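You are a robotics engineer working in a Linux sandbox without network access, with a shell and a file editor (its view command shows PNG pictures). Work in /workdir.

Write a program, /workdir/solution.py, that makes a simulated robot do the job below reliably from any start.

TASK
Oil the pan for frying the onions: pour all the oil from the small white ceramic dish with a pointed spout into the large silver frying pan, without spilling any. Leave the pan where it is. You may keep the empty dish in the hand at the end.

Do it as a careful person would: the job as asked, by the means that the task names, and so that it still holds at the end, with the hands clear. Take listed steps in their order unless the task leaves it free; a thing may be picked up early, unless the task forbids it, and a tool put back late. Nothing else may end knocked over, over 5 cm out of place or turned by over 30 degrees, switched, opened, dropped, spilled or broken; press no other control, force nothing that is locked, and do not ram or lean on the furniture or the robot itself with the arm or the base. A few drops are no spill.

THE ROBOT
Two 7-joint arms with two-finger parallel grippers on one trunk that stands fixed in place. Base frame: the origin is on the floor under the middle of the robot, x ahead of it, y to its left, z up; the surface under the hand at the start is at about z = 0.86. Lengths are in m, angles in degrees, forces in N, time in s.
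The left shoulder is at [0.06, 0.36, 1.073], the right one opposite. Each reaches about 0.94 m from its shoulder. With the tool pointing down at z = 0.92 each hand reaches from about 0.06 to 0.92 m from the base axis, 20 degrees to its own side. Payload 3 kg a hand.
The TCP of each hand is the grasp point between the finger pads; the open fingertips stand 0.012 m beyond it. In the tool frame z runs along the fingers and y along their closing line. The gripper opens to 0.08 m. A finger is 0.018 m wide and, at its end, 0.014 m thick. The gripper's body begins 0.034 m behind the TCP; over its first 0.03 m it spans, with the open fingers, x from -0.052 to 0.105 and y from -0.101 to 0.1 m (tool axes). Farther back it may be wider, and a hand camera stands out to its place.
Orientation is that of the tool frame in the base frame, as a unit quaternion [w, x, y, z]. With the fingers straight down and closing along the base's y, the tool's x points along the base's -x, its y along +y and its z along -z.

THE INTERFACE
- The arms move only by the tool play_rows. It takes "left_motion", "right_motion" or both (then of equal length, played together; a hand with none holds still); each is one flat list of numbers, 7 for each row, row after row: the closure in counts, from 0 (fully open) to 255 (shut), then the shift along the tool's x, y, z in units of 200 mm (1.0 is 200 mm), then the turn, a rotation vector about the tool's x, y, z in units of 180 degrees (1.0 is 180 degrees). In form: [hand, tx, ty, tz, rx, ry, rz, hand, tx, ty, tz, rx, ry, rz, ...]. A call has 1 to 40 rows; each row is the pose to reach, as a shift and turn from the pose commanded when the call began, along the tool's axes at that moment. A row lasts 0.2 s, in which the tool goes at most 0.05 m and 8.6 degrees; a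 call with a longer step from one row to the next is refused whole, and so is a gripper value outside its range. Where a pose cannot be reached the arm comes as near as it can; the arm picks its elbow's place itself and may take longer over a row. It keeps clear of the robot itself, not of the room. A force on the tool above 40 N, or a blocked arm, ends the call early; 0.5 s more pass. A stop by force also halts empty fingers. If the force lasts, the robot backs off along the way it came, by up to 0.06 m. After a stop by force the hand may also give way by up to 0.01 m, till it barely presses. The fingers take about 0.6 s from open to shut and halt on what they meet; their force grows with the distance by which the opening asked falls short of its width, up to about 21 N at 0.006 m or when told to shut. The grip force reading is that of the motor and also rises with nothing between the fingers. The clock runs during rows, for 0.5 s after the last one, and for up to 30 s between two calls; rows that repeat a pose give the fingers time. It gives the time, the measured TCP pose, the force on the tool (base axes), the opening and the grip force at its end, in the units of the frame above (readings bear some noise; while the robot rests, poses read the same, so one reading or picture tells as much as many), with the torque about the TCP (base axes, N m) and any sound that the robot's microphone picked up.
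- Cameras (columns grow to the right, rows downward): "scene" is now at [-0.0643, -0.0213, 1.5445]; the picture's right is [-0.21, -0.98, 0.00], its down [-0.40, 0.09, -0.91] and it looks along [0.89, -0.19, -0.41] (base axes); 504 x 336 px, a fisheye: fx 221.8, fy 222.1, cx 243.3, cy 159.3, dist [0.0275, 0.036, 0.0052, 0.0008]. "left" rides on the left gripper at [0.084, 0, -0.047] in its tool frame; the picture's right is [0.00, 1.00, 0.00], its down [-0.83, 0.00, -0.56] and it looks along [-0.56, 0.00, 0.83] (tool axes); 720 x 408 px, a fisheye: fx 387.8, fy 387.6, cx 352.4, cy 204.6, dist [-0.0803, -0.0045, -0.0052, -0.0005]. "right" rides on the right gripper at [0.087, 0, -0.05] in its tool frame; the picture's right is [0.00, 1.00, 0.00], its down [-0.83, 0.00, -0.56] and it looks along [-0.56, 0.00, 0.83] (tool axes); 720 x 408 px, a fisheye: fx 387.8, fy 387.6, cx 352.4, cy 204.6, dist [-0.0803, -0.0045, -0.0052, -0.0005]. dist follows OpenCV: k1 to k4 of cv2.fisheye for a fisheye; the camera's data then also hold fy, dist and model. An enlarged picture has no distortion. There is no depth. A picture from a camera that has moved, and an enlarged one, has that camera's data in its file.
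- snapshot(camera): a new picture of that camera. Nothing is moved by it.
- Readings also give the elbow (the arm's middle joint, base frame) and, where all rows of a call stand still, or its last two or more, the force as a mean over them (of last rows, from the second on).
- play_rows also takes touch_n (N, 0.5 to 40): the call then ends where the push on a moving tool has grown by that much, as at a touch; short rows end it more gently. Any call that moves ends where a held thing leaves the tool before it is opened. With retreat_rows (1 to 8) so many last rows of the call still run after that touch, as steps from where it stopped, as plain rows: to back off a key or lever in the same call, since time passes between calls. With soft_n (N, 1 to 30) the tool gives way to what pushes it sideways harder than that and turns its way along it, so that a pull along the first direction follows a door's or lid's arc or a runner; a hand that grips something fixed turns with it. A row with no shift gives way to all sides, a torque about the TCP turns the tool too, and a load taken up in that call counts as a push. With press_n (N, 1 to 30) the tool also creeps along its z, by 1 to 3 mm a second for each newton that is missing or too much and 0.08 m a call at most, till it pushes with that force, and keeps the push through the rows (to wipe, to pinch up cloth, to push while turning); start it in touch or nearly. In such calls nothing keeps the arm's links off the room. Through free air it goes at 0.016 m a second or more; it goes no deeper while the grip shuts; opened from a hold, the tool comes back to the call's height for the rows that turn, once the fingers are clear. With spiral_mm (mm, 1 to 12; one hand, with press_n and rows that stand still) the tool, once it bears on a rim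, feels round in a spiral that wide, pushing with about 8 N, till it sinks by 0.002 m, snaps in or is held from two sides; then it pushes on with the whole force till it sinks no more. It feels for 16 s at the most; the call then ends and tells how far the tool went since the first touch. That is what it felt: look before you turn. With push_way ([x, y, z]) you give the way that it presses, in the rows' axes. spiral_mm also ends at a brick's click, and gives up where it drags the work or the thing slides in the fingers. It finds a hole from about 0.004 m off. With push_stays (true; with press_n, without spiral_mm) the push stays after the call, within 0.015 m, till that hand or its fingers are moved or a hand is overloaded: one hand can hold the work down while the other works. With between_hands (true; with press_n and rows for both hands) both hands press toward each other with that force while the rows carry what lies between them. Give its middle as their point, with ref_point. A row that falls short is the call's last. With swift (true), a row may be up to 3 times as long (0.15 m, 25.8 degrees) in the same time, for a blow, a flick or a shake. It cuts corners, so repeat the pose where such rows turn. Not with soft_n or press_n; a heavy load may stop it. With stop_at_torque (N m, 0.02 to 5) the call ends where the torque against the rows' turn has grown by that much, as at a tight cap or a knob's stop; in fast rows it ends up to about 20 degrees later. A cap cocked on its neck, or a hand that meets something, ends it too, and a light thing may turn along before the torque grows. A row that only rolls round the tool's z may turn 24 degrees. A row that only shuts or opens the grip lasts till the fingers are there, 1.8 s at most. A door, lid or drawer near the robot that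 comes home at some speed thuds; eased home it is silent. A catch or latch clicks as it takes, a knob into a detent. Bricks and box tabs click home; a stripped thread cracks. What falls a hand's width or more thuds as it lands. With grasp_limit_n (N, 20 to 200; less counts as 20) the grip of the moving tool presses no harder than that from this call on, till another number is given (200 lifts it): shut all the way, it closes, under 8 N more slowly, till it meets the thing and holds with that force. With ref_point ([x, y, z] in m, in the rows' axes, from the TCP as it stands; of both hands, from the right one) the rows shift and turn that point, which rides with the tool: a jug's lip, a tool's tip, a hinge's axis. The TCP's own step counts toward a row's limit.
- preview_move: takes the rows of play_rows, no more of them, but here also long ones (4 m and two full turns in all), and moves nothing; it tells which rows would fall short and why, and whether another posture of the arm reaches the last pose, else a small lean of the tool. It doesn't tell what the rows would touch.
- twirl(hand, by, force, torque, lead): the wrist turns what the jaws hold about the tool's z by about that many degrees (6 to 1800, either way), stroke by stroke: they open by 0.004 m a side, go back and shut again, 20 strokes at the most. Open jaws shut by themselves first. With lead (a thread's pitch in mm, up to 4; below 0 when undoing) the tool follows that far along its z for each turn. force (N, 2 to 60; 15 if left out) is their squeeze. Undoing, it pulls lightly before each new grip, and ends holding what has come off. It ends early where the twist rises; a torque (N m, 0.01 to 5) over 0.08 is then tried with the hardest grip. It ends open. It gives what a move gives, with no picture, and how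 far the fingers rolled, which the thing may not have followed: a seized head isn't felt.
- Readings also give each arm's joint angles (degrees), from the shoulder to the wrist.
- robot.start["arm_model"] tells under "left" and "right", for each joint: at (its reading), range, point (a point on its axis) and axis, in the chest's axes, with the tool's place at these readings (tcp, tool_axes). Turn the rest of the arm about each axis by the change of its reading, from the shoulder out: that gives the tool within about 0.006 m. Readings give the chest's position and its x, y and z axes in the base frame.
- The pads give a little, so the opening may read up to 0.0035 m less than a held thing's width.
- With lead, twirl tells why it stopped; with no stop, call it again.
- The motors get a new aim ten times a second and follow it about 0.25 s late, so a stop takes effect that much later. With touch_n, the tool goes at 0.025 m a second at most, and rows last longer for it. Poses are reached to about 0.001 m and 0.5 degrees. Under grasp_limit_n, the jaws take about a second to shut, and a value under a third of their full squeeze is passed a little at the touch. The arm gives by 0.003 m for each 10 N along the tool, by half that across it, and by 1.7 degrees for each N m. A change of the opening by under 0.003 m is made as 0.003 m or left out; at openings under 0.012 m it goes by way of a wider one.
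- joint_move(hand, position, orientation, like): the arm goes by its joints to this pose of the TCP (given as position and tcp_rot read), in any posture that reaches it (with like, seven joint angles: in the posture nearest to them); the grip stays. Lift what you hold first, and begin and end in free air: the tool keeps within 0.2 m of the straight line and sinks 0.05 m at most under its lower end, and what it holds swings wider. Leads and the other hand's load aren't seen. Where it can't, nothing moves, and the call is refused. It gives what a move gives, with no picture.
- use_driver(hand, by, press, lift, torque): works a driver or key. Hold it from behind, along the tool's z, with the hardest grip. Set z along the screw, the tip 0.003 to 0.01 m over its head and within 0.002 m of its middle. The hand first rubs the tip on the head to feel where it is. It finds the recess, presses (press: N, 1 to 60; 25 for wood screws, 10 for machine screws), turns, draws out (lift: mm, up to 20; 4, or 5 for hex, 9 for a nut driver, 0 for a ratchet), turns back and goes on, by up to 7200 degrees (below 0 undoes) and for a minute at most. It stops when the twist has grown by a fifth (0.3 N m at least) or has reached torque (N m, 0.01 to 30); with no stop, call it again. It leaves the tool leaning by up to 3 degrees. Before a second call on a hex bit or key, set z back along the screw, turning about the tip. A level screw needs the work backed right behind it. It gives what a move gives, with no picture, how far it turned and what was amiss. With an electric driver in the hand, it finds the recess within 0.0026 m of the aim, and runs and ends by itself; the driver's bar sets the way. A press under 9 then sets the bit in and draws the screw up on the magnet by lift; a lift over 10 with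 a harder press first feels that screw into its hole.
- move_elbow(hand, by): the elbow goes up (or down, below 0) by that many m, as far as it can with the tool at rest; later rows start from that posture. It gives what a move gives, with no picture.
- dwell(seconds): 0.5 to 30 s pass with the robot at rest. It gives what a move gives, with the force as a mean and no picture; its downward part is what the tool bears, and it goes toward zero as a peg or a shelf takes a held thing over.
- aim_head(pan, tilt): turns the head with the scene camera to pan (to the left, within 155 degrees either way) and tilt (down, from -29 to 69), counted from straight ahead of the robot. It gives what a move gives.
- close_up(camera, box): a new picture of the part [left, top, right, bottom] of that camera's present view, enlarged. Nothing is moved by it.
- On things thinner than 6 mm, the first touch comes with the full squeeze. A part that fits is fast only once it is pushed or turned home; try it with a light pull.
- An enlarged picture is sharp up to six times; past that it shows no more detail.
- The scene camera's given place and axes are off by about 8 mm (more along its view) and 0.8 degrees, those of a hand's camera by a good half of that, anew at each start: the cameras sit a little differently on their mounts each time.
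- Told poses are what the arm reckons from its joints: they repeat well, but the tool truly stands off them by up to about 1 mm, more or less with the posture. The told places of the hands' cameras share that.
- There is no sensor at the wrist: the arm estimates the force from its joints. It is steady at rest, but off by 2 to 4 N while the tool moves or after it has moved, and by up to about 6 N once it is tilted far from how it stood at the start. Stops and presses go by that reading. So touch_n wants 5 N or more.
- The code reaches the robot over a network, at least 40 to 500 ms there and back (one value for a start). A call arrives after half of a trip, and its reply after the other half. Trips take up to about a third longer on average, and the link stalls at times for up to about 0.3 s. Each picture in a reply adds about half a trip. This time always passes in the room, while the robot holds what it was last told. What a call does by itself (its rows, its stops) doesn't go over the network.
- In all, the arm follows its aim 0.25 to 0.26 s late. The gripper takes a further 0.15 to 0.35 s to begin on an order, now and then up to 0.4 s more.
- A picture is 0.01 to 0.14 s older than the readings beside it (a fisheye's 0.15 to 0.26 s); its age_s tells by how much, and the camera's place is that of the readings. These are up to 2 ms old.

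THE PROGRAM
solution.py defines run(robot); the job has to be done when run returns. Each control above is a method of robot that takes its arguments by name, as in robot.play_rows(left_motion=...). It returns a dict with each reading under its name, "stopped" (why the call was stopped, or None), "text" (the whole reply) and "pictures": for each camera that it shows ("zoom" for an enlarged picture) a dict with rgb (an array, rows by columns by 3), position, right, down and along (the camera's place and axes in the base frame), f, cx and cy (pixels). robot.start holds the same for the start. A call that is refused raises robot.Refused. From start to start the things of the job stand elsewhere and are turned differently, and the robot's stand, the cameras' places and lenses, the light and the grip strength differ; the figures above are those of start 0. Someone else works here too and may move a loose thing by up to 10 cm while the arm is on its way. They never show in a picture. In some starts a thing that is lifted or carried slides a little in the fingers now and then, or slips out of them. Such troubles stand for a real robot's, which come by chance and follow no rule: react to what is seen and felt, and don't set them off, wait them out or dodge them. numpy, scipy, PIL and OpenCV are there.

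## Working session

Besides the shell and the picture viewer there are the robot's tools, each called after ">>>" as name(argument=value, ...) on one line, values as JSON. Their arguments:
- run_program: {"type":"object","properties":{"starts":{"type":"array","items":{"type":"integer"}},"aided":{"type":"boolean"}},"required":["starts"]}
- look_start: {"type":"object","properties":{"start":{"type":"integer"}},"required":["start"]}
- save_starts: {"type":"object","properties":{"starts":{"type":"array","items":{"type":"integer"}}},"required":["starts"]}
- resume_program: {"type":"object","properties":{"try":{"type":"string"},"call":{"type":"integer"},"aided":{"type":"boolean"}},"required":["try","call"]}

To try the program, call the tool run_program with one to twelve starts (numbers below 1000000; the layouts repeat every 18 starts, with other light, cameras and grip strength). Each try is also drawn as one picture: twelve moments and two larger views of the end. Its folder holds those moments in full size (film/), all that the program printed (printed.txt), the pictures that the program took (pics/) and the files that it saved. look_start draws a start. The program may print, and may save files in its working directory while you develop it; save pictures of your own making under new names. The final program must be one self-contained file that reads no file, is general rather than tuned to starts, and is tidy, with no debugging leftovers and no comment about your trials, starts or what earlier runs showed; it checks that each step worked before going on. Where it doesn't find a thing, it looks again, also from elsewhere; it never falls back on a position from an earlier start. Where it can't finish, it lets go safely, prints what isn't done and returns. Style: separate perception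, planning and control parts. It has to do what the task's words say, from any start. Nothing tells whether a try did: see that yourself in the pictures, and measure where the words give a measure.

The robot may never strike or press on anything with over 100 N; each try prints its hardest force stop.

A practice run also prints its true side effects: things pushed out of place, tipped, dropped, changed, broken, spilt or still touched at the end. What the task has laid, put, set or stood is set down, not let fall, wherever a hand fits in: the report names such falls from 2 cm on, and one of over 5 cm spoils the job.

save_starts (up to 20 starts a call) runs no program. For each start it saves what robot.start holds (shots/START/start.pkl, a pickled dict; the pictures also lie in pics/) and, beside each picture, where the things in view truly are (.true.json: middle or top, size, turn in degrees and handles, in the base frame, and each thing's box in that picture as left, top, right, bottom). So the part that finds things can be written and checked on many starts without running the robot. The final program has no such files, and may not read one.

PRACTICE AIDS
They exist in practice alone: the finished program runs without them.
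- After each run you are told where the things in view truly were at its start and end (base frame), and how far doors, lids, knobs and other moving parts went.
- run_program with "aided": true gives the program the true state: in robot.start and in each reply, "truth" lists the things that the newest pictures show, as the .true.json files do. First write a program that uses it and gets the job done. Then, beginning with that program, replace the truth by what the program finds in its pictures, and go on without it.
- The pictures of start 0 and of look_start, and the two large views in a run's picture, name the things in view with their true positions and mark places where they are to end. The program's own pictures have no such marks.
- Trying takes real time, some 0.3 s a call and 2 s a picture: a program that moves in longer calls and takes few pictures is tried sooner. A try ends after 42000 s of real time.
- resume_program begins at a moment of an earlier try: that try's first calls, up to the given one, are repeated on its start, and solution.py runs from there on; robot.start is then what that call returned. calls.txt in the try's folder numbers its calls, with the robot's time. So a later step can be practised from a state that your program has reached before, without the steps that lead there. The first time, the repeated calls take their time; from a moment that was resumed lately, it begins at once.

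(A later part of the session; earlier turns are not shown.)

```bash
cd /workdir && wc -l dev/*.py && cat dev/p0_head.py dev/p1_perc.py
```

```text
   31 dev/base.py
   39 dev/base2.py
   28 dev/cam.py
   46 dev/dbg.py
   20 dev/ex1.py
   40 dev/ex2.py
   11 dev/ex3.py
   13 dev/ex4.py
    7 dev/geo.py
   36 dev/geo2.py
   24 dev/geo3.py
   19 dev/geo4.py
   31 dev/geo5.py
    9 dev/k1.py
   40 dev/k2.py
   32 dev/kin.py
   11 dev/mont.py
  110 dev/p0_head.py
  292 dev/p1_perc.py
  315 dev/p2_plan.py
  304 dev/p3_ctrl.py
   17 dev/t_plan.py
   19 dev/t_spot.py
 1494 total
"""Pour the oil from the small spouted dish into the frying pan.

The left hand pinches the dish by its side wall, carries it level to the pan and tips it
over its spout, low above the pan's bottom. The right hand and the head only watch.
Lengths are in m and angles in degrees; poses are 4 x 4 matrices in the base frame.
"""
from dataclasses import dataclass, field

import cv2
import numpy as np
from scipy import ndimage
from scipy.spatial.transform import Rotation

# ----------------------------------------------------------------------------------------
# Shapes and geometry
# ----------------------------------------------------------------------------------------

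X, Y, Z = np.eye(3)
WORKTOP_Z = 0.86

# The dish's frame lies in the middle of its rim, with x toward the spout.
DISH_HEIGHT = 0.040
DISH_WALL = 0.0025
DISH_WALL_LEAN = 11.0
DISH_RIM = np.array([  # angle from the spout, outer radius
    (0, 0.0536), (10, 0.0482), (15, 0.0458), (20, 0.0440), (25, 0.0424), (30, 0.0413),
    (40, 0.0401), (90, 0.0398), (150, 0.0398), (160, 0.0406), (170, 0.0418), (180, 0.0435)])
DISH_SIDE = np.array([  # depth under the rim, outer radius
    (0.0, 0.040), (0.010, 0.038), (0.021, 0.0355), (0.029, 0.033), (0.035, 0.027),
    (0.040, 0.020)])
SPOUT = np.array([DISH_RIM[0, 1], 0.0, 0.0])
OIL_DEPTH = 0.024

PAN_RADIUS = 0.146
PAN_RIM_Z = WORKTOP_Z + 0.061
PAN_FLOOR_RADIUS = 0.10
PAN_FLOOR_Z = WORKTOP_Z + 0.005
HANDLE_END = 0.35
HANDLE_WIDTH = 0.03
HANDLE_TOP_Z = WORKTOP_Z + 0.091

BOWL_RADII = np.arange(0.056, 0.105, 0.004)
BOWL_RIM_Z = WORKTOP_Z + 0.075


def shift(vector):
    pose = np.eye(4)
    pose[:3, 3] = vector
    return pose


def turn(axis, degrees):
    pose = np.eye(4)
    pose[:3, :3] = cv2.Rodrigues(np.radians(degrees) * np.asarray(axis, float))[0]
    return pose


def nudge(change):
    """The pose for a shift and a rotation vector (in degrees), six numbers in all."""
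    return shift(change[:3]) @ turn(change[3:], 1.0)


def rotation_vector(pose):
    return Rotation.from_matrix(pose[:3, :3]).as_rotvec(degrees=True)


def difference(first, second):
    """The distance and the angle between two poses."""
    step = np.linalg.inv(first) @ second
    return np.linalg.norm(step[:3, 3]), np.linalg.norm(rotation_vector(step))


def apply(pose, points):
    return np.asarray(points) @ pose[:3, :3].T + pose[:3, 3]


def heading(degrees):
    angle = np.radians(degrees)
    return np.stack([np.cos(angle), np.sin(angle), np.zeros_like(angle)], axis=-1)


def bearing(vector):
    return np.degrees(np.arctan2(vector[1], vector[0]))


def wrap(degrees):
    return (degrees + 180.0) % 360.0 - 180.0


def tilt_of(pose):
    return np.degrees(np.arccos(np.clip(pose[2, 2], -1.0, 1.0)))


def rim_points(angles):
    radii = np.interp(np.abs(wrap(np.asarray(angles, float))), *DISH_RIM.T)
    return radii[..., None] * heading(angles)


@dataclass
class Pan:
    middle: np.ndarray
    handle_bearing: float


@dataclass
class Bowl:
    middle: np.ndarray
    radius: float


# ----------------------------------------------------------------------------------------
# Perception
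# ----------------------------------------------------------------------------------------

# Log RGB to brightness, green against red, and yellow against blue.
OPPONENT = np.array([[1 / 3, 1 / 3, 1 / 3], [-2.0, 2.0, 0.0], [0.75, 0.75, -1.5]], np.float32)
MOUNT_SPREAD = np.array([0.004, 0.004, 0.008, 0.5, 0.5, 0.5])


class View:
    """A picture with its camera; `mount` corrects how the camera sits, in its own axes."""

    def __init__(self, picture, mount=None):
        self.picture = picture
        self.mount = np.zeros(6) if mount is None else mount
        self.pose = shift(picture["position"])
        self.pose[:3, :3] = np.array([picture[axis] for axis in ("right", "down", "along")]).T
        rgb = np.asarray(picture["rgb"], np.float32)
        self.colours = np.log(cv2.GaussianBlur(rgb, (0, 0), 0.8) + 12.0) @ OPPONENT.T

    def project(self, points, mount=None):
        camera = self.pose @ nudge(self.mount if mount is None else mount)
        x, y, z = np.moveaxis((points - camera[:3, 3]) @ camera[:3, :3], -1, 0)
        picture = self.picture
        radius = np.maximum(np.hypot(x, y), 1e-9)
        angle = np.minimum(np.arctan2(radius, z), 1.5)
        if picture.get("model") == "fisheye":
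            spread = angle * np.polyval([*picture["dist"][::-1], 1.0], angle ** 2)
        else:
            spread = np.tan(angle)
        scale = spread / radius
        return np.stack([picture["cx"] + picture["f"] * x * scale,
                         picture["cy"] + picture.get("fy", picture["f"]) * y * scale], axis=-1)

    def contains(self, pixels):
        rows, columns = self.colours.shape[:2]
        return np.all((pixels > 2) & (pixels < [columns - 3, rows - 3]), axis=-1)

    def sample(self, pixels, image=None):
        grid = pixels.reshape(-1, pixels.shape[-2], 2).astype(np.float32)
        values = cv2.remap(self.colours if image is None else image, grid, None,
                           cv2.INTER_LINEAR, borderMode=cv2.BORDER_REPLICATE)
        return values.reshape(*pixels.shape[:-1], -1)

    def colour_of(self, points):
        """The median colour at these points, or None where they are out of the picture."""
        pixels = self.project(points)
        pixels = pixels[self.contains(pixels)]
        return np.median(self.sample(pixels), axis=0) if len(pixels) > len(points) / 3 else None


def edge_directions(colours):
    """Edges as complex numbers: twice the gradient's angle, with a length from 0 to 1."""
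    along_rows, along_columns = np.gradient(colours, axis=(0, 1))
    tensor = ((along_columns + 1j * along_rows) ** 2).sum(axis=-1)
    strength = np.abs(tensor)
    grain = np.median(strength[strength > 0]) if strength.any() else 1.0
    return (tensor / (strength + 8.0 * grain + 2e-5)).astype(np.complex64)


def normals_of(outline):
    """Unit normals of a closed plane outline, pointing out of an anticlockwise one."""
    tangents = np.roll(outline, -1, axis=-2) - np.roll(outline, 1, axis=-2)
    normals = np.stack([tangents[..., 1], -tangents[..., 0]], axis=-1)
    return normals / np.maximum(np.linalg.norm(normals, axis=-1, keepdims=True), 1e-12)


class EdgeMap:
    """The edges of a view as they would lie on a level plane, seen from straight above."""

    def __init__(self, view, middle, half_size, step):
        self.step = step
        self.corner = np.asarray(middle, float) - [half_size, half_size, 0.0]
        ticks = np.arange(0.0, 2 * half_size, step)
        grid = self.corner + ticks[None, :, None] * X + ticks[:, None, None] * Y
        pixels = view.project(grid)
        pixels_per_cell = np.median(np.linalg.norm(np.diff(pixels, axis=1), axis=-1))
        softened = cv2.GaussianBlur(view.colours, (0, 0), max(0.4 * pixels_per_cell, 0.3))
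        seen = view.contains(pixels)
        colours = cv2.GaussianBlur(view.sample(pixels, softened), (0, 0), 0.7) * seen[..., None]
        self.edges = edge_directions(colours) * ndimage.binary_erosion(seen, iterations=2)

    def match(self, outline, normals=None):
        """For each cell, how well edges follow the outline placed there, from -1 to 1."""
        normals = normals_of(outline[:, :2]) if normals is None else normals
        cells = np.rint(outline[:, :2] / self.step).astype(int)
        reach = np.abs(cells).max()
        kernel = np.zeros((2 * reach + 1, 2 * reach + 1), np.complex64)
        np.add.at(kernel, (cells[:, 1] + reach, cells[:, 0] + reach),
                  (normals[:, 0] + 1j * normals[:, 1]) ** 2 / len(outline))
        return sum(cv2.filter2D(np.ascontiguousarray(part(self.edges)), -1,
                                np.ascontiguousarray(part(kernel)), borderType=cv2.BORDER_CONSTANT)
                   for part in (np.real, np.imag))

    def peaks(self, score, least, apart):
        """The (cell, place) of each local best of a score, the best first."""
        tops = score == ndimage.maximum_filter(score, size=2 * int(apart / self.step) + 1)
        cells = sorted(map(tuple, np.argwhere(tops & (score >= least))), key=lambda c: -score[c])
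        return [(cell, self.corner + self.step * np.array([cell[1], cell[0], 0.0]))
                for cell in cells]


def circle(radius, count=120):
    return radius * heading(np.linspace(0.0, 360.0, count, endpoint=False))


def disc(middle, radius):
    return middle + np.vstack([circle(part * radius, 24) for part in (0.3, 0.55, 0.8, 1.0)])


RIM_ANGLES = np.arange(1.5, 360.0, 3.0)
RIM_OUTER = rim_points(RIM_ANGLES)
RIM_INNER = RIM_OUTER - DISH_WALL * np.c_[normals_of(RIM_OUTER[:, :2]), np.zeros(len(RIM_OUTER))]


def looks_like_oil(view, dish):
    """Whether the inside of a standing dish is darker and greener than the worktop round it."""
    inside = view.colour_of(disc(apply(dish, -OIL_DEPTH * Z), 0.02))
    around = view.colour_of(apply(dish, circle(0.07) - DISH_HEIGHT * Z))
    if inside is None or around is None:
        return False
    brightness, green, _ = inside - around
    return green > 0.05 and brightness < 0.1


def spot_dishes(view, near, reach, scales=(1.0,)):
    """Rough poses of what looks like the dish within reach of a place, the likeliest first."""
    edge_map = EdgeMap(view, [*near[:2], WORKTOP_Z + DISH_HEIGHT], reach + 0.06, 0.002)
    yaws = np.arange(0.0, 360.0, 6.0)
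    outline = (RIM_OUTER + RIM_INNER) / 2
    scores = np.array([np.max([edge_map.match(apply(turn(Z, yaw), scale * outline))
                               for scale in scales], axis=0) for yaw in yaws])
    clutter = cv2.blur(np.abs(edge_map.edges), (70, 70))
    dishes = []
    for cell, place in edge_map.peaks(scores.max(axis=0) - 0.5 * clutter, 0.25, 0.03)[:6]:
        by_yaw = scores[:, cell[0], cell[1]]
        dish = shift(place) @ turn(Z, yaws[by_yaw.argmax()])
        has_spout = by_yaw.max() - np.median(by_yaw) > 0.04
        if has_spout and looks_like_oil(view, dish):
            dishes.append(dish)
    return dishes


def rim_edges(view, dish, mount, reach):
    """Where the rim is seen within `reach` pixels of where it should be.

    Gives, for each rim point, the pixel, the normal and a weight from 0 to 1.
    """
    outer = view.project(apply(dish, RIM_OUTER), mount)
    inner = view.project(apply(dish, RIM_INNER), mount)
    normals = normals_of(outer)
    offsets = np.arange(-reach - 1.0, reach + 1.01, 0.5)

    def steepness(pixels):
        colours = view.sample(pixels[:, None] + offsets[:, None] * normals[:, None])
        slopes = ndimage.uniform_filter1d(colours[:, 4:] - colours[:, :-4], 3, axis=0, mode="wrap")
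        return np.sqrt(np.linalg.norm(slopes, axis=-1))

    response = steepness(outer) + 0.6 * steepness(inner)
    found = offsets[2:-2][response.argmax(axis=1)]
    contrast = response.max(axis=1) / (response.min(axis=1) + 0.02)
    weights = np.clip(contrast - 1.0, 0.0, 1.0) * view.contains(outer)
    return outer + found[:, None] * normals, normals, weights


def fit_rim(views, guesses, dish_spread, reaches, mount_spread=np.zeros(6), used=True):
    """Fit the dish's pose, and the mount of the one camera that took the views, to its rim.

    Each view has its own first guess; the spreads say how far pose and mount may be off.
    Gives the pose, the mount and, for each view, the share of the rim that lies on an edge.
    """
    dish, mount = guesses[-1], views[-1].mount
    spread = np.r_[dish_spread, mount_spread]

    def unpack(state):
        change = state * spread
        return dish @ nudge(change[:6]), mount + change[6:]

    def misses(state, edges):
        pose, camera = unpack(state)
        rim = apply(pose, RIM_OUTER)
        return np.concatenate([((view.project(rim, camera) - pixels) * normals).sum(axis=1)
                               for view, (pixels, normals, _) in zip(views, edges)])

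    state = np.zeros(12)
    edges = [rim_edges(view, guess, view.mount, reaches[0]) for view, guess in zip(views, guesses)]
    for reach, next_reach in zip(reaches, (*reaches[1:], 6.0)):
        trust = np.concatenate([weights * used for _, _, weights in edges])
        for tolerance in (2 * reach, reach / 2, reach / 4, reach / 6):
            miss = misses(state, edges)
            slopes = np.array([misses(state + 1e-3 * unit, edges) - miss for unit in np.eye(12)])
            slopes /= 1e-3
            weighted = slopes * 0.2 * trust / (1.0 + (miss / max(tolerance, 0.7)) ** 2)
            state -= np.linalg.solve(weighted @ slopes.T + np.eye(12), weighted @ miss + state)
        edges = [rim_edges(view, *unpack(state), next_reach) for view in views]
    on_edge = (np.abs(misses(state, edges)) < 1.6).reshape(len(views), -1)
    support = [(hits * weights * used).sum() / max((weights * used).sum(), 30.0)
               for hits, (_, _, weights) in zip(on_edge, edges)]
    return (*unpack(state), support)


def measure_dish(views, guesses):
    """The standing dish's pose and the camera's mount, from views that face different ways."""
    spread = [0.01, 0.01, 0.01, 0.01, 0.01, 6.0]
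    guesses = [fit_rim([view], [guess], spread, (6, 4))[0] for view, guess in zip(views, guesses)]
    guesses[-1][2, 3] = WORKTOP_Z + DISH_HEIGHT
    spread[2] = 0.002
    dish, mount, support = fit_rim(views, guesses, spread, (6, 4, 3), MOUNT_SPREAD)
    return dish, mount, min(support)


def check_dish(view, dish):
    """The standing dish's pose, found again close to the last one, and how well it is seen."""
    spread = [0.003, 0.003, 0.0005, 0.01, 0.01, 3.0]
    dish, _, support = fit_rim([view], [dish], spread, (8, 5, 3))
    return dish, support[0]


def track_in_hand(view, dish, grasp):
    """Find the held dish again, given its last pose and the tool's pose in its frame.

    It can slide along its wall, sink, and swing about the line on which the fingers close.
    Gives its pose and the share of its rim that was seen there.
    """
    used = np.abs(wrap(RIM_ANGLES - bearing(grasp[:3, 3]))) > 25.0
    edges = edge_directions(cv2.GaussianBlur(view.colours, (0, 0), 2.0))
    edges = np.dstack([edges.real, edges.imag])
    tool_in_dish = np.linalg.inv(grasp)
    guesses = np.array([
        dish @ grasp @ shift(sink * Z) @ turn(Y, swing) @ tool_in_dish @ turn(Z, slide)
        for sink in np.arange(-0.003, 0.0151, 0.0015)
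        for swing in np.arange(-20.0, 20.1, 2.0)
        for slide in np.arange(-12.0, 12.1, 3.0)])
    scores = 0.0
    for outline in (RIM_OUTER, RIM_INNER):
        pixels = view.project(outline @ guesses[:, :3, :3].mT + guesses[:, None, :3, 3])
        normals = normals_of(pixels) @ [1.0, 1.0j]
        agreement = np.real(view.sample(pixels, edges) @ [1.0, 1.0j] * normals.conj() ** 2)
        scores = scores + (agreement * view.contains(pixels) * used).sum(axis=1)
    spread = [0.002, 0.002, 0.002, 3.0, 3.0, 3.0]
    fits = [fit_rim([view], [guess], spread, (6, 4, 3), used=used)
            for guess in (dish, guesses[scores.argmax()])]
    pose, _, support = max(fits, key=lambda fit: fit[2][0])
    return pose, support[0]


def oil_tint(view, dish):
    """How much yellower the inside of the held dish is at the oil's level than at the rim."""
    angles = np.linspace(-50.0, 50.0, 21)
    low = [radius * heading(angles) - OIL_DEPTH * Z for radius in (0.018, 0.023, 0.028)]
    high = [0.93 * rim_points(angles) - depth * Z for depth in (0.004, 0.007)]
    low, high = (view.colour_of(apply(dish, np.vstack(part))) for part in (low, high))
    return 0.0 if low is None or high is None else (low - high)[2]


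def spot_pan(view, near, reach):
    """The middle of the pan's rim within reach of a place, or None."""
    edge_map = EdgeMap(view, [*near[:2], PAN_RIM_Z], reach + PAN_RADIUS, 0.004)
    score = np.max([edge_map.match(circle(PAN_RADIUS + extra))
                    for extra in (-0.004, 0.0, 0.004)], axis=0)
    peaks = edge_map.peaks(score, 0.4, PAN_RADIUS)
    return peaks[0][1] if peaks else None


def handle_bearing(views, pan_middle):
    """The way that the pan's handle points: that of two long edges a handle's width apart."""
    bearings = np.arange(0.0, 360.0, 1.0)
    lengths = np.linspace(PAN_RADIUS + 0.02, HANDLE_END - 0.02, 30)
    score = np.zeros(len(bearings))
    for view in views:
        edge_map = EdgeMap(view, [*pan_middle[:2], HANDLE_TOP_Z - 0.015], HANDLE_END + 0.03, 0.003)
        across = np.arange(-0.033, 0.0331, 0.003)
        ahead, aside = heading(bearings), heading(bearings + 90.0)
        points = (pan_middle + lengths[:, None, None, None] * ahead
                  + across[:, None, None] * aside)
        cells = np.rint((points - edge_map.corner) / edge_map.step).astype(int)
        sides = np.real(edge_map.edges[cells[..., 1], cells[..., 0]]
                        * np.exp(-2j * np.radians(bearings + 90.0))).mean(axis=0)
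        apart = round(HANDLE_WIDTH / 0.003)
        sides = ndimage.maximum_filter1d(sides, 3, axis=0)
        score += np.minimum(sides[apart:], sides[:-apart]).max(axis=0)
    return bearings[ndimage.uniform_filter1d(score, 5, mode="wrap").argmax()]


def spot_bowls(view, near, reach):
    """Other bowls on the worktop, which the hand has to keep clear of."""
    edge_map = EdgeMap(view, [*near[:2], BOWL_RIM_Z], reach + BOWL_RADII[-1], 0.003)
    scores = np.array([edge_map.match(circle(radius)) for radius in BOWL_RADII])
    return [Bowl(place, BOWL_RADII[scores[:, cell[0], cell[1]].argmax()])
            for cell, place in edge_map.peaks(scores.max(axis=0), 0.42, BOWL_RADII[0])]
```

```bash
cd /workdir && cat dev/p2_plan.py
```

```text
# ----------------------------------------------------------------------------------------
# Planning
# ----------------------------------------------------------------------------------------

TOOL_DOWN = turn(Y, 180.0)
CAMERA_IN_TOOL = np.array([0.084, 0.0, -0.047])
CAMERA_SLANT = 34.2

GRASP_DEPTH = 0.006      # of the TCP under the rim: the inner finger stays out of the oil
GRASP_LEAN = 10.0        # away from the spout: the wrist stays higher during the pour
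GRASP_ANGLES = (90.0, 105.0, 75.0, 120.0)
HOVER = 0.09
LAST_LOOK = 0.032

CARRY_GAP = 0.03         # under the dish's foot, which takes it over cutlery
SAFETY_GAP = 0.018
TURN_ON_THE_WAY = 60.0
POUR_BEARINGS = (-100.0, -85.0, -115.0, -70.0, -130.0, -150.0)  # from the line shoulder to pan
POUR_OFFSETS = (0.0, 0.025, 0.05)                               # toward the shoulder
POUR_FALL = 0.035        # a longer fall makes the oil splash
POUR_TILT = 100.0
POUR_STEP = 6.0          # a slower tilt breaks the stream into drops

DISH_POINTS = np.vstack(
    [rim_points(np.arange(0.0, 360.0, 20.0))]
    + [circle(radius, 12) - depth * Z for depth, radius in DISH_SIDE[2:]])
HAND_POINTS = np.vstack(
    [[(x, y, z) for x in (-0.025, 0.025) for y in (-0.101, -0.07, 0.07, 0.101)
      for z in (-0.034, -0.07, -0.12)]]
    + [[(x, y, z) for x in (-0.052, 0.06, 0.105) for y in (-0.03, 0.03) for z in (-0.034, -0.075)]]
    + [circle(0.055, 12) - back * Z for back in (0.10, 0.13, 0.16, 0.20, 0.26)])


@dataclass
class Scene:
    pan: Pan
    bowls: list = field(default_factory=list)

    def height(self, points):
        """The top of what stands under each point, with flanks that allow for error."""
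        offset = points[..., :2] - self.pan.middle[:2]
        radius = np.linalg.norm(offset, axis=-1)
        top = np.interp(
            radius,
            [PAN_FLOOR_RADIUS - 0.005, PAN_RADIUS - 0.015, PAN_RADIUS + 0.015, PAN_RADIUS + 0.04],
            [PAN_FLOOR_Z, PAN_RIM_Z, PAN_RIM_Z, WORKTOP_Z])
        way = heading(self.pan.handle_bearing)[:2]
        along = np.clip(offset @ way, PAN_RADIUS, HANDLE_END)
        aside = np.linalg.norm(offset - along[..., None] * way, axis=-1)
        ridge = np.interp(along, [PAN_RADIUS, HANDLE_END - 0.1], [PAN_RIM_Z, HANDLE_TOP_Z])
        top = np.maximum(top, ridge - 3.0 * np.maximum(aside - HANDLE_WIDTH, 0.0))
        for bowl in self.bowls:
            outside = np.linalg.norm(points[..., :2] - bowl.middle[:2], axis=-1) - bowl.radius
            top = np.maximum(top, WORKTOP_Z + bowl.radius - 6.0 * np.maximum(outside - 0.008, 0.0))
        return top

    def gap(self, points):
        return (points[..., 2] - self.height(points)).min()


class Kinematics:
    """One arm. Like the robot, it follows a path with the least motion of its joints."""

    def __init__(self, start, hand):
        model = start["arm_model"][hand]
        chest = shift(start["chest position"])
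        chest[:3, :3] = np.array(start["chest axes"]).T
        self.home = np.array(model["at"])
        self.low, self.high = np.array(model["range"]).T
        self.points = apply(chest, model["point"])
        self.axes = np.array(model["axis"]) @ chest[:3, :3].T
        tool = shift(model["tcp"])
        tool[:3, :3] = np.array(model["tool_axes"]).T
        self.tool = chest @ tool
        self.shoulder = self.points[0]

    def chain(self, joints):
        """The tool's pose, and a point and the axis of each joint."""
        moved, points, axes = np.eye(4), [], []
        for point, axis, angle in zip(self.points, self.axes, joints - self.home):
            points.append(moved[:3, :3] @ point + moved[:3, 3])
            axes.append(moved[:3, :3] @ axis)
            link = turn(axis, angle)
            link[:3, 3] = point - link[:3, :3] @ point
            moved = moved @ link
        return moved @ self.tool, np.array(points), np.array(axes)

    def solve(self, joints, target):
        """The nearby joint angles that reach the target, and their chain; None if none do."""
        for _ in range(8):
            tool, points, axes = self.chain(joints)
            twist = cv2.Rodrigues(target[:3, :3] @ tool[:3, :3].T)[0].ravel()
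            error = np.r_[target[:3, 3] - tool[:3, 3], 0.2 * twist]
            if np.linalg.norm(error) < 0.001:
                return joints, points, axes
            slopes = np.vstack([np.cross(axes, tool[:3, 3] - points).T, 0.2 * axes.T])
            step = slopes.T @ np.linalg.solve(slopes @ slopes.T + 1e-4 * np.eye(6), error)
            joints = np.clip(joints + np.clip(np.degrees(step), -20.0, 20.0), self.low, self.high)
        return None

    def follow(self, joints, path, scene):
        """The last joint angles and a cost of following the tool path; None if it fails."""
        track, surface = [np.array(joints, float)], []
        for target in path:
            solved = self.solve(track[-1], target)
            if solved is None:
                return None
            angles, points, axes = solved
            track.append(angles)
            links = [points[5] + side * axes[5] for side in (-0.07, 0.0, 0.07)]
            links += [points[3], (points[3] + points[5]) / 2]
            surface.append(np.array(links) - 0.06 * Z)
        track = np.array(track)
        spare = np.minimum(track[1:] - self.low, self.high - track[1:]).min()
        spare = min(spare, track[1:, 3].min() - 35.0)  # a straight elbow counts as a limit
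        gap = scene.gap(np.array(surface))
        if spare < 1.0 or gap < 0.005:
            return None
        fastest = np.abs(np.diff(track, axis=0)).max()
        cost = (max(20.0 - spare, 0.0) / 10.0) ** 2 + max(fastest - 12.0, 0.0) / 4.0
        return track[-1], cost + max(0.03 - gap, 0.0) / 0.02 + 0.02 * len(path)


def eased(rows):
    """Fractions from 0 to 1 that start and end gently; no step is over 1 / rows."""
    count = max(int(np.ceil(rows)), 1) + 3
    speeds = np.minimum(np.minimum(np.arange(1, count + 1), np.arange(count, 0, -1)), 4)
    return np.cumsum(speeds) / speeds.sum()


def yaw_between(start, end):
    return wrap(bearing(end[:3, 0]) - bearing(start[:3, 0]))


def glide(start, end, yaw=None, step=0.04, step_turn=7.5):
    """Poses along a straight line, turning by `yaw` about the vertical on the way."""
    yaw = yaw_between(start, end) if yaw is None else yaw
    lean = rotation_vector(start.T @ turn(Z, -yaw) @ end)
    travel = end[:3, 3] - start[:3, 3]
    rows = max(np.linalg.norm(travel) / step, np.hypot(yaw, np.linalg.norm(lean)) / step_turn)
    path = []
    for part in eased(rows):
        pose = turn(Z, part * yaw) @ start @ turn(lean, part)
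        pose[:3, 3] = start[:3, 3] + part * travel
        path.append(pose)
    return path


def short_steps(start, path):
    """The path with poses put in wherever a step is longer than one row may be."""
    poses = []
    for before, after in zip([start] + path, path):
        step = np.linalg.inv(before) @ after
        change = np.r_[step[:3, 3], rotation_vector(step)]
        count = int(max(np.linalg.norm(change[:3]) / 0.047, np.linalg.norm(change[3:]) / 8.3)) + 1
        poses += [before @ nudge(change * part / count) for part in range(1, count + 1)]
    return poses


def both_ways(yaw):
    """The short and the long way round to the same bearing."""
    return wrap(yaw), wrap(yaw) - np.copysign(360.0, wrap(yaw))


def easiest(arm, joints, paths, scene, grasp=np.eye(4)):
    """Of several paths, the one that the arm follows best, or None if it follows none."""
    results = [(arm.follow(joints, [pose @ grasp for pose in path], scene), path) for path in paths]
    costs = [(followed[1], path) for followed, path in results if followed]
    return min(costs, key=lambda entry: entry[0])[1] if costs else None


def plan_move(arm, joints, tool, target, scene):
    paths = [glide(tool, target, yaw) for yaw in both_ways(yaw_between(tool, target))]
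    return easiest(arm, joints, paths, scene)


def looking_at(target, way, slant, distance):
    """The tool pose whose camera faces the target along a bearing, slanted from the vertical."""
    tool = turn(Z, way) @ turn(Y, CAMERA_SLANT - slant) @ TOOL_DOWN
    sight = np.sin(np.radians(slant)) * heading(way) - np.cos(np.radians(slant)) * Z
    return shift(target - distance * sight - tool[:3, :3] @ CAMERA_IN_TOOL) @ tool


def wall_grasp(side, angle):
    """The tool's pose in the dish's frame for a pinch this many degrees from the spout."""
    radius = DISH_SIDE[0, 1] - DISH_WALL / 2 - GRASP_DEPTH * np.tan(np.radians(DISH_WALL_LEAN))
    return (turn(Z, side * (angle - 90.0)) @ shift([0.0, side * radius, -GRASP_DEPTH])
            @ turn(X, -side * DISH_WALL_LEAN) @ turn(Y, -GRASP_LEAN) @ TOOL_DOWN)


def rise_needed(dish, grasp, scene):
    """By how much a pose of the held dish must rise for dish and hand to clear everything."""
    return SAFETY_GAP - scene.gap(apply(dish, np.vstack([DISH_POINTS, apply(grasp, HAND_POINTS)])))


def raised(dishes, grasp, scene, least, climb):
    """The poses, each lifted just clear, with no more than `climb` from one to the next."""
    rises = np.array([max(rise_needed(dish, grasp, scene), least) for dish in dishes])
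    rows_apart = np.abs(np.subtract.outer(*[np.arange(len(dishes))] * 2))
    rises = (rises - climb * rows_apart).max(axis=1)
    return [shift(rise * Z) @ dish for rise, dish in zip(rises, dishes)]


def standing(place, yaw):
    return shift([*place[:2], WORKTOP_Z + DISH_HEIGHT]) @ turn(Z, yaw)


def carry_path(dish, place, yaw, grasp, scene):
    """Poses of the level dish, low over things, to above a place while it turns by `yaw`."""
    start = standing(dish[:3, 3], bearing(dish[:3, 0]))
    end = standing(place, bearing(dish[:3, 0]) + yaw)
    way = raised([start] + glide(start, end, yaw, step=0.028, step_turn=7.0),
                 grasp, scene, CARRY_GAP, 0.015)
    rim_clear = PAN_RIM_Z + SAFETY_GAP + DISH_HEIGHT
    for pose in way:
        if np.linalg.norm(pose[:2, 3] - scene.pan.middle[:2]) < PAN_RADIUS:
            pose[2, 3] = max(pose[2, 3], rim_clear)
    return way


def tilted(spot, yaw, tilt):
    """The dish with its spout at pouring height over a spot, tipped toward a bearing."""
    return (shift([*spot[:2], PAN_FLOOR_Z + POUR_FALL]) @ turn(Z, yaw) @ turn(Y, tilt)
            @ shift(-SPOUT))


def pour_path(dish, spot, grasp, scene):
    """Poses of the dish: down into the pan while the oil still stays in, then one sweep."""
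    yaw = bearing(dish[:3, 1]) - 90.0
    first = max(tilt_of(dish), 18.0)
    tilts = np.linspace(first, POUR_TILT, max(int(np.ceil((POUR_TILT - first) / POUR_STEP)), 1) + 1)
    sweep = raised([tilted(spot, yaw, tilt) for tilt in tilts], grasp, scene, 0.0, 0.015)
    lowering = glide(dish, sweep[0], yaw=0.0, step=0.025, step_turn=POUR_STEP)
    return raised(lowering[:-1], grasp, scene, 0.0, 0.025) + sweep


def righting_path(dish, grasp, scene):
    """Poses of the dish: up and level again, with its spout still over the same spot."""
    level = (shift([*apply(dish, SPOUT)[:2], PAN_RIM_Z + DISH_HEIGHT + 0.04])
             @ turn(Z, bearing(dish[:3, 1]) - 90.0) @ shift(-SPOUT))
    return raised(glide(dish, level, yaw=0.0), grasp, scene, 0.0, 0.015)


def plan_return(arm, joints, dish, home, grasp, scene):
    """Poses that carry the dish back to above where it stood."""
    if np.linalg.norm((dish - home)[:2, 3]) < 0.02:
        return carry_path(dish, home[:3, 3], 0.0, grasp, scene)[-1:]
    paths = [carry_path(dish, home[:3, 3], yaw, grasp, scene)
             for yaw in both_ways(yaw_between(dish, home))]
    return easiest(arm, joints, paths, scene, grasp) or paths[0]


@dataclass
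class Transport:
    """The dish's way to the pan: a turn where it is, then the carry, then the pour."""
    cost: float
    turning: list
    carrying: list
    pouring: list
    spot: np.ndarray


def pour_spots(arm, scene):
    to_pan = bearing(scene.pan.middle - arm.shoulder)
    return [(offset / 0.025, scene.pan.middle - offset * heading(to_pan))
            for offset in POUR_OFFSETS]


def plan_transport(arm, joints, dish, grasp, scene):
    """The best way to the pan that the arm can follow to the end of the pour, or None."""
    to_pan = bearing(scene.pan.middle - arm.shoulder)
    arm_swing = to_pan - bearing(dish[:3, 3] - arm.shoulder)
    roll_sense = np.sign(arm.chain(joints)[2][-1, 2])
    best = None
    for spot_cost, spot in pour_spots(arm, scene):
        for rank, pour_bearing in enumerate(POUR_BEARINGS):
            cost = spot_cost + 0.1 * rank
            if best and best.cost < cost + 0.8:
                continue
            yaw = min(both_ways(to_pan + pour_bearing - bearing(dish[:3, 0])), key=lambda way: abs(
                joints[-1] + roll_sense * (way - arm_swing) - (arm.low[-1] + arm.high[-1]) / 2))
            place = spot - SPOUT[0] * heading(to_pan + pour_bearing)
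            for first in {0.0, yaw - np.clip(yaw, -TURN_ON_THE_WAY, TURN_ON_THE_WAY)}:
                turning = carry_path(dish, dish[:3, 3], first, grasp, scene) if first else []
                carrying = carry_path(dish @ turn(Z, first), place, yaw - first, grasp, scene)
                pouring = pour_path(carrying[-1], spot, grasp, scene)
                way = [pose @ grasp for pose in turning + carrying + pouring]
                followed = arm.follow(joints, way, scene)
                if followed:
                    total = cost + followed[1] + 0.03 * len(carrying)
                    if not best or total < best.cost:
                        best = Transport(total, turning, carrying, pouring, spot)
    return best


def plan_grasps(arm, joints, tool, dish, scene):
    """Each (grasp, tool path to above it) that leads on to a whole pour, the best first."""
    options = []
    for rank, angle in enumerate(GRASP_ANGLES):
        for side in (-1, 1):
            grasp = wall_grasp(side, angle)
            gap = scene.gap(apply(dish @ grasp, HAND_POINTS))
            cost = 0.4 * rank + max(0.03 - gap, 0.0) / 0.015
            if gap < 0.004 or sum(option[0] < cost + 2.0 for option in options) > 1:
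                continue
            hover = dish @ grasp @ shift(-HOVER * Z)
            for yaw in both_ways(yaw_between(tool, hover)):
                approach = glide(tool, hover, yaw)
                reached = arm.follow(joints, approach + glide(hover, dish @ grasp), scene)
                transport = reached and plan_transport(arm, reached[0], dish, grasp, scene)
                if transport:
                    options.append((cost + reached[1] + transport.cost, grasp, approach))
    return [option[1:] for option in sorted(options, key=lambda option: option[0])]
```

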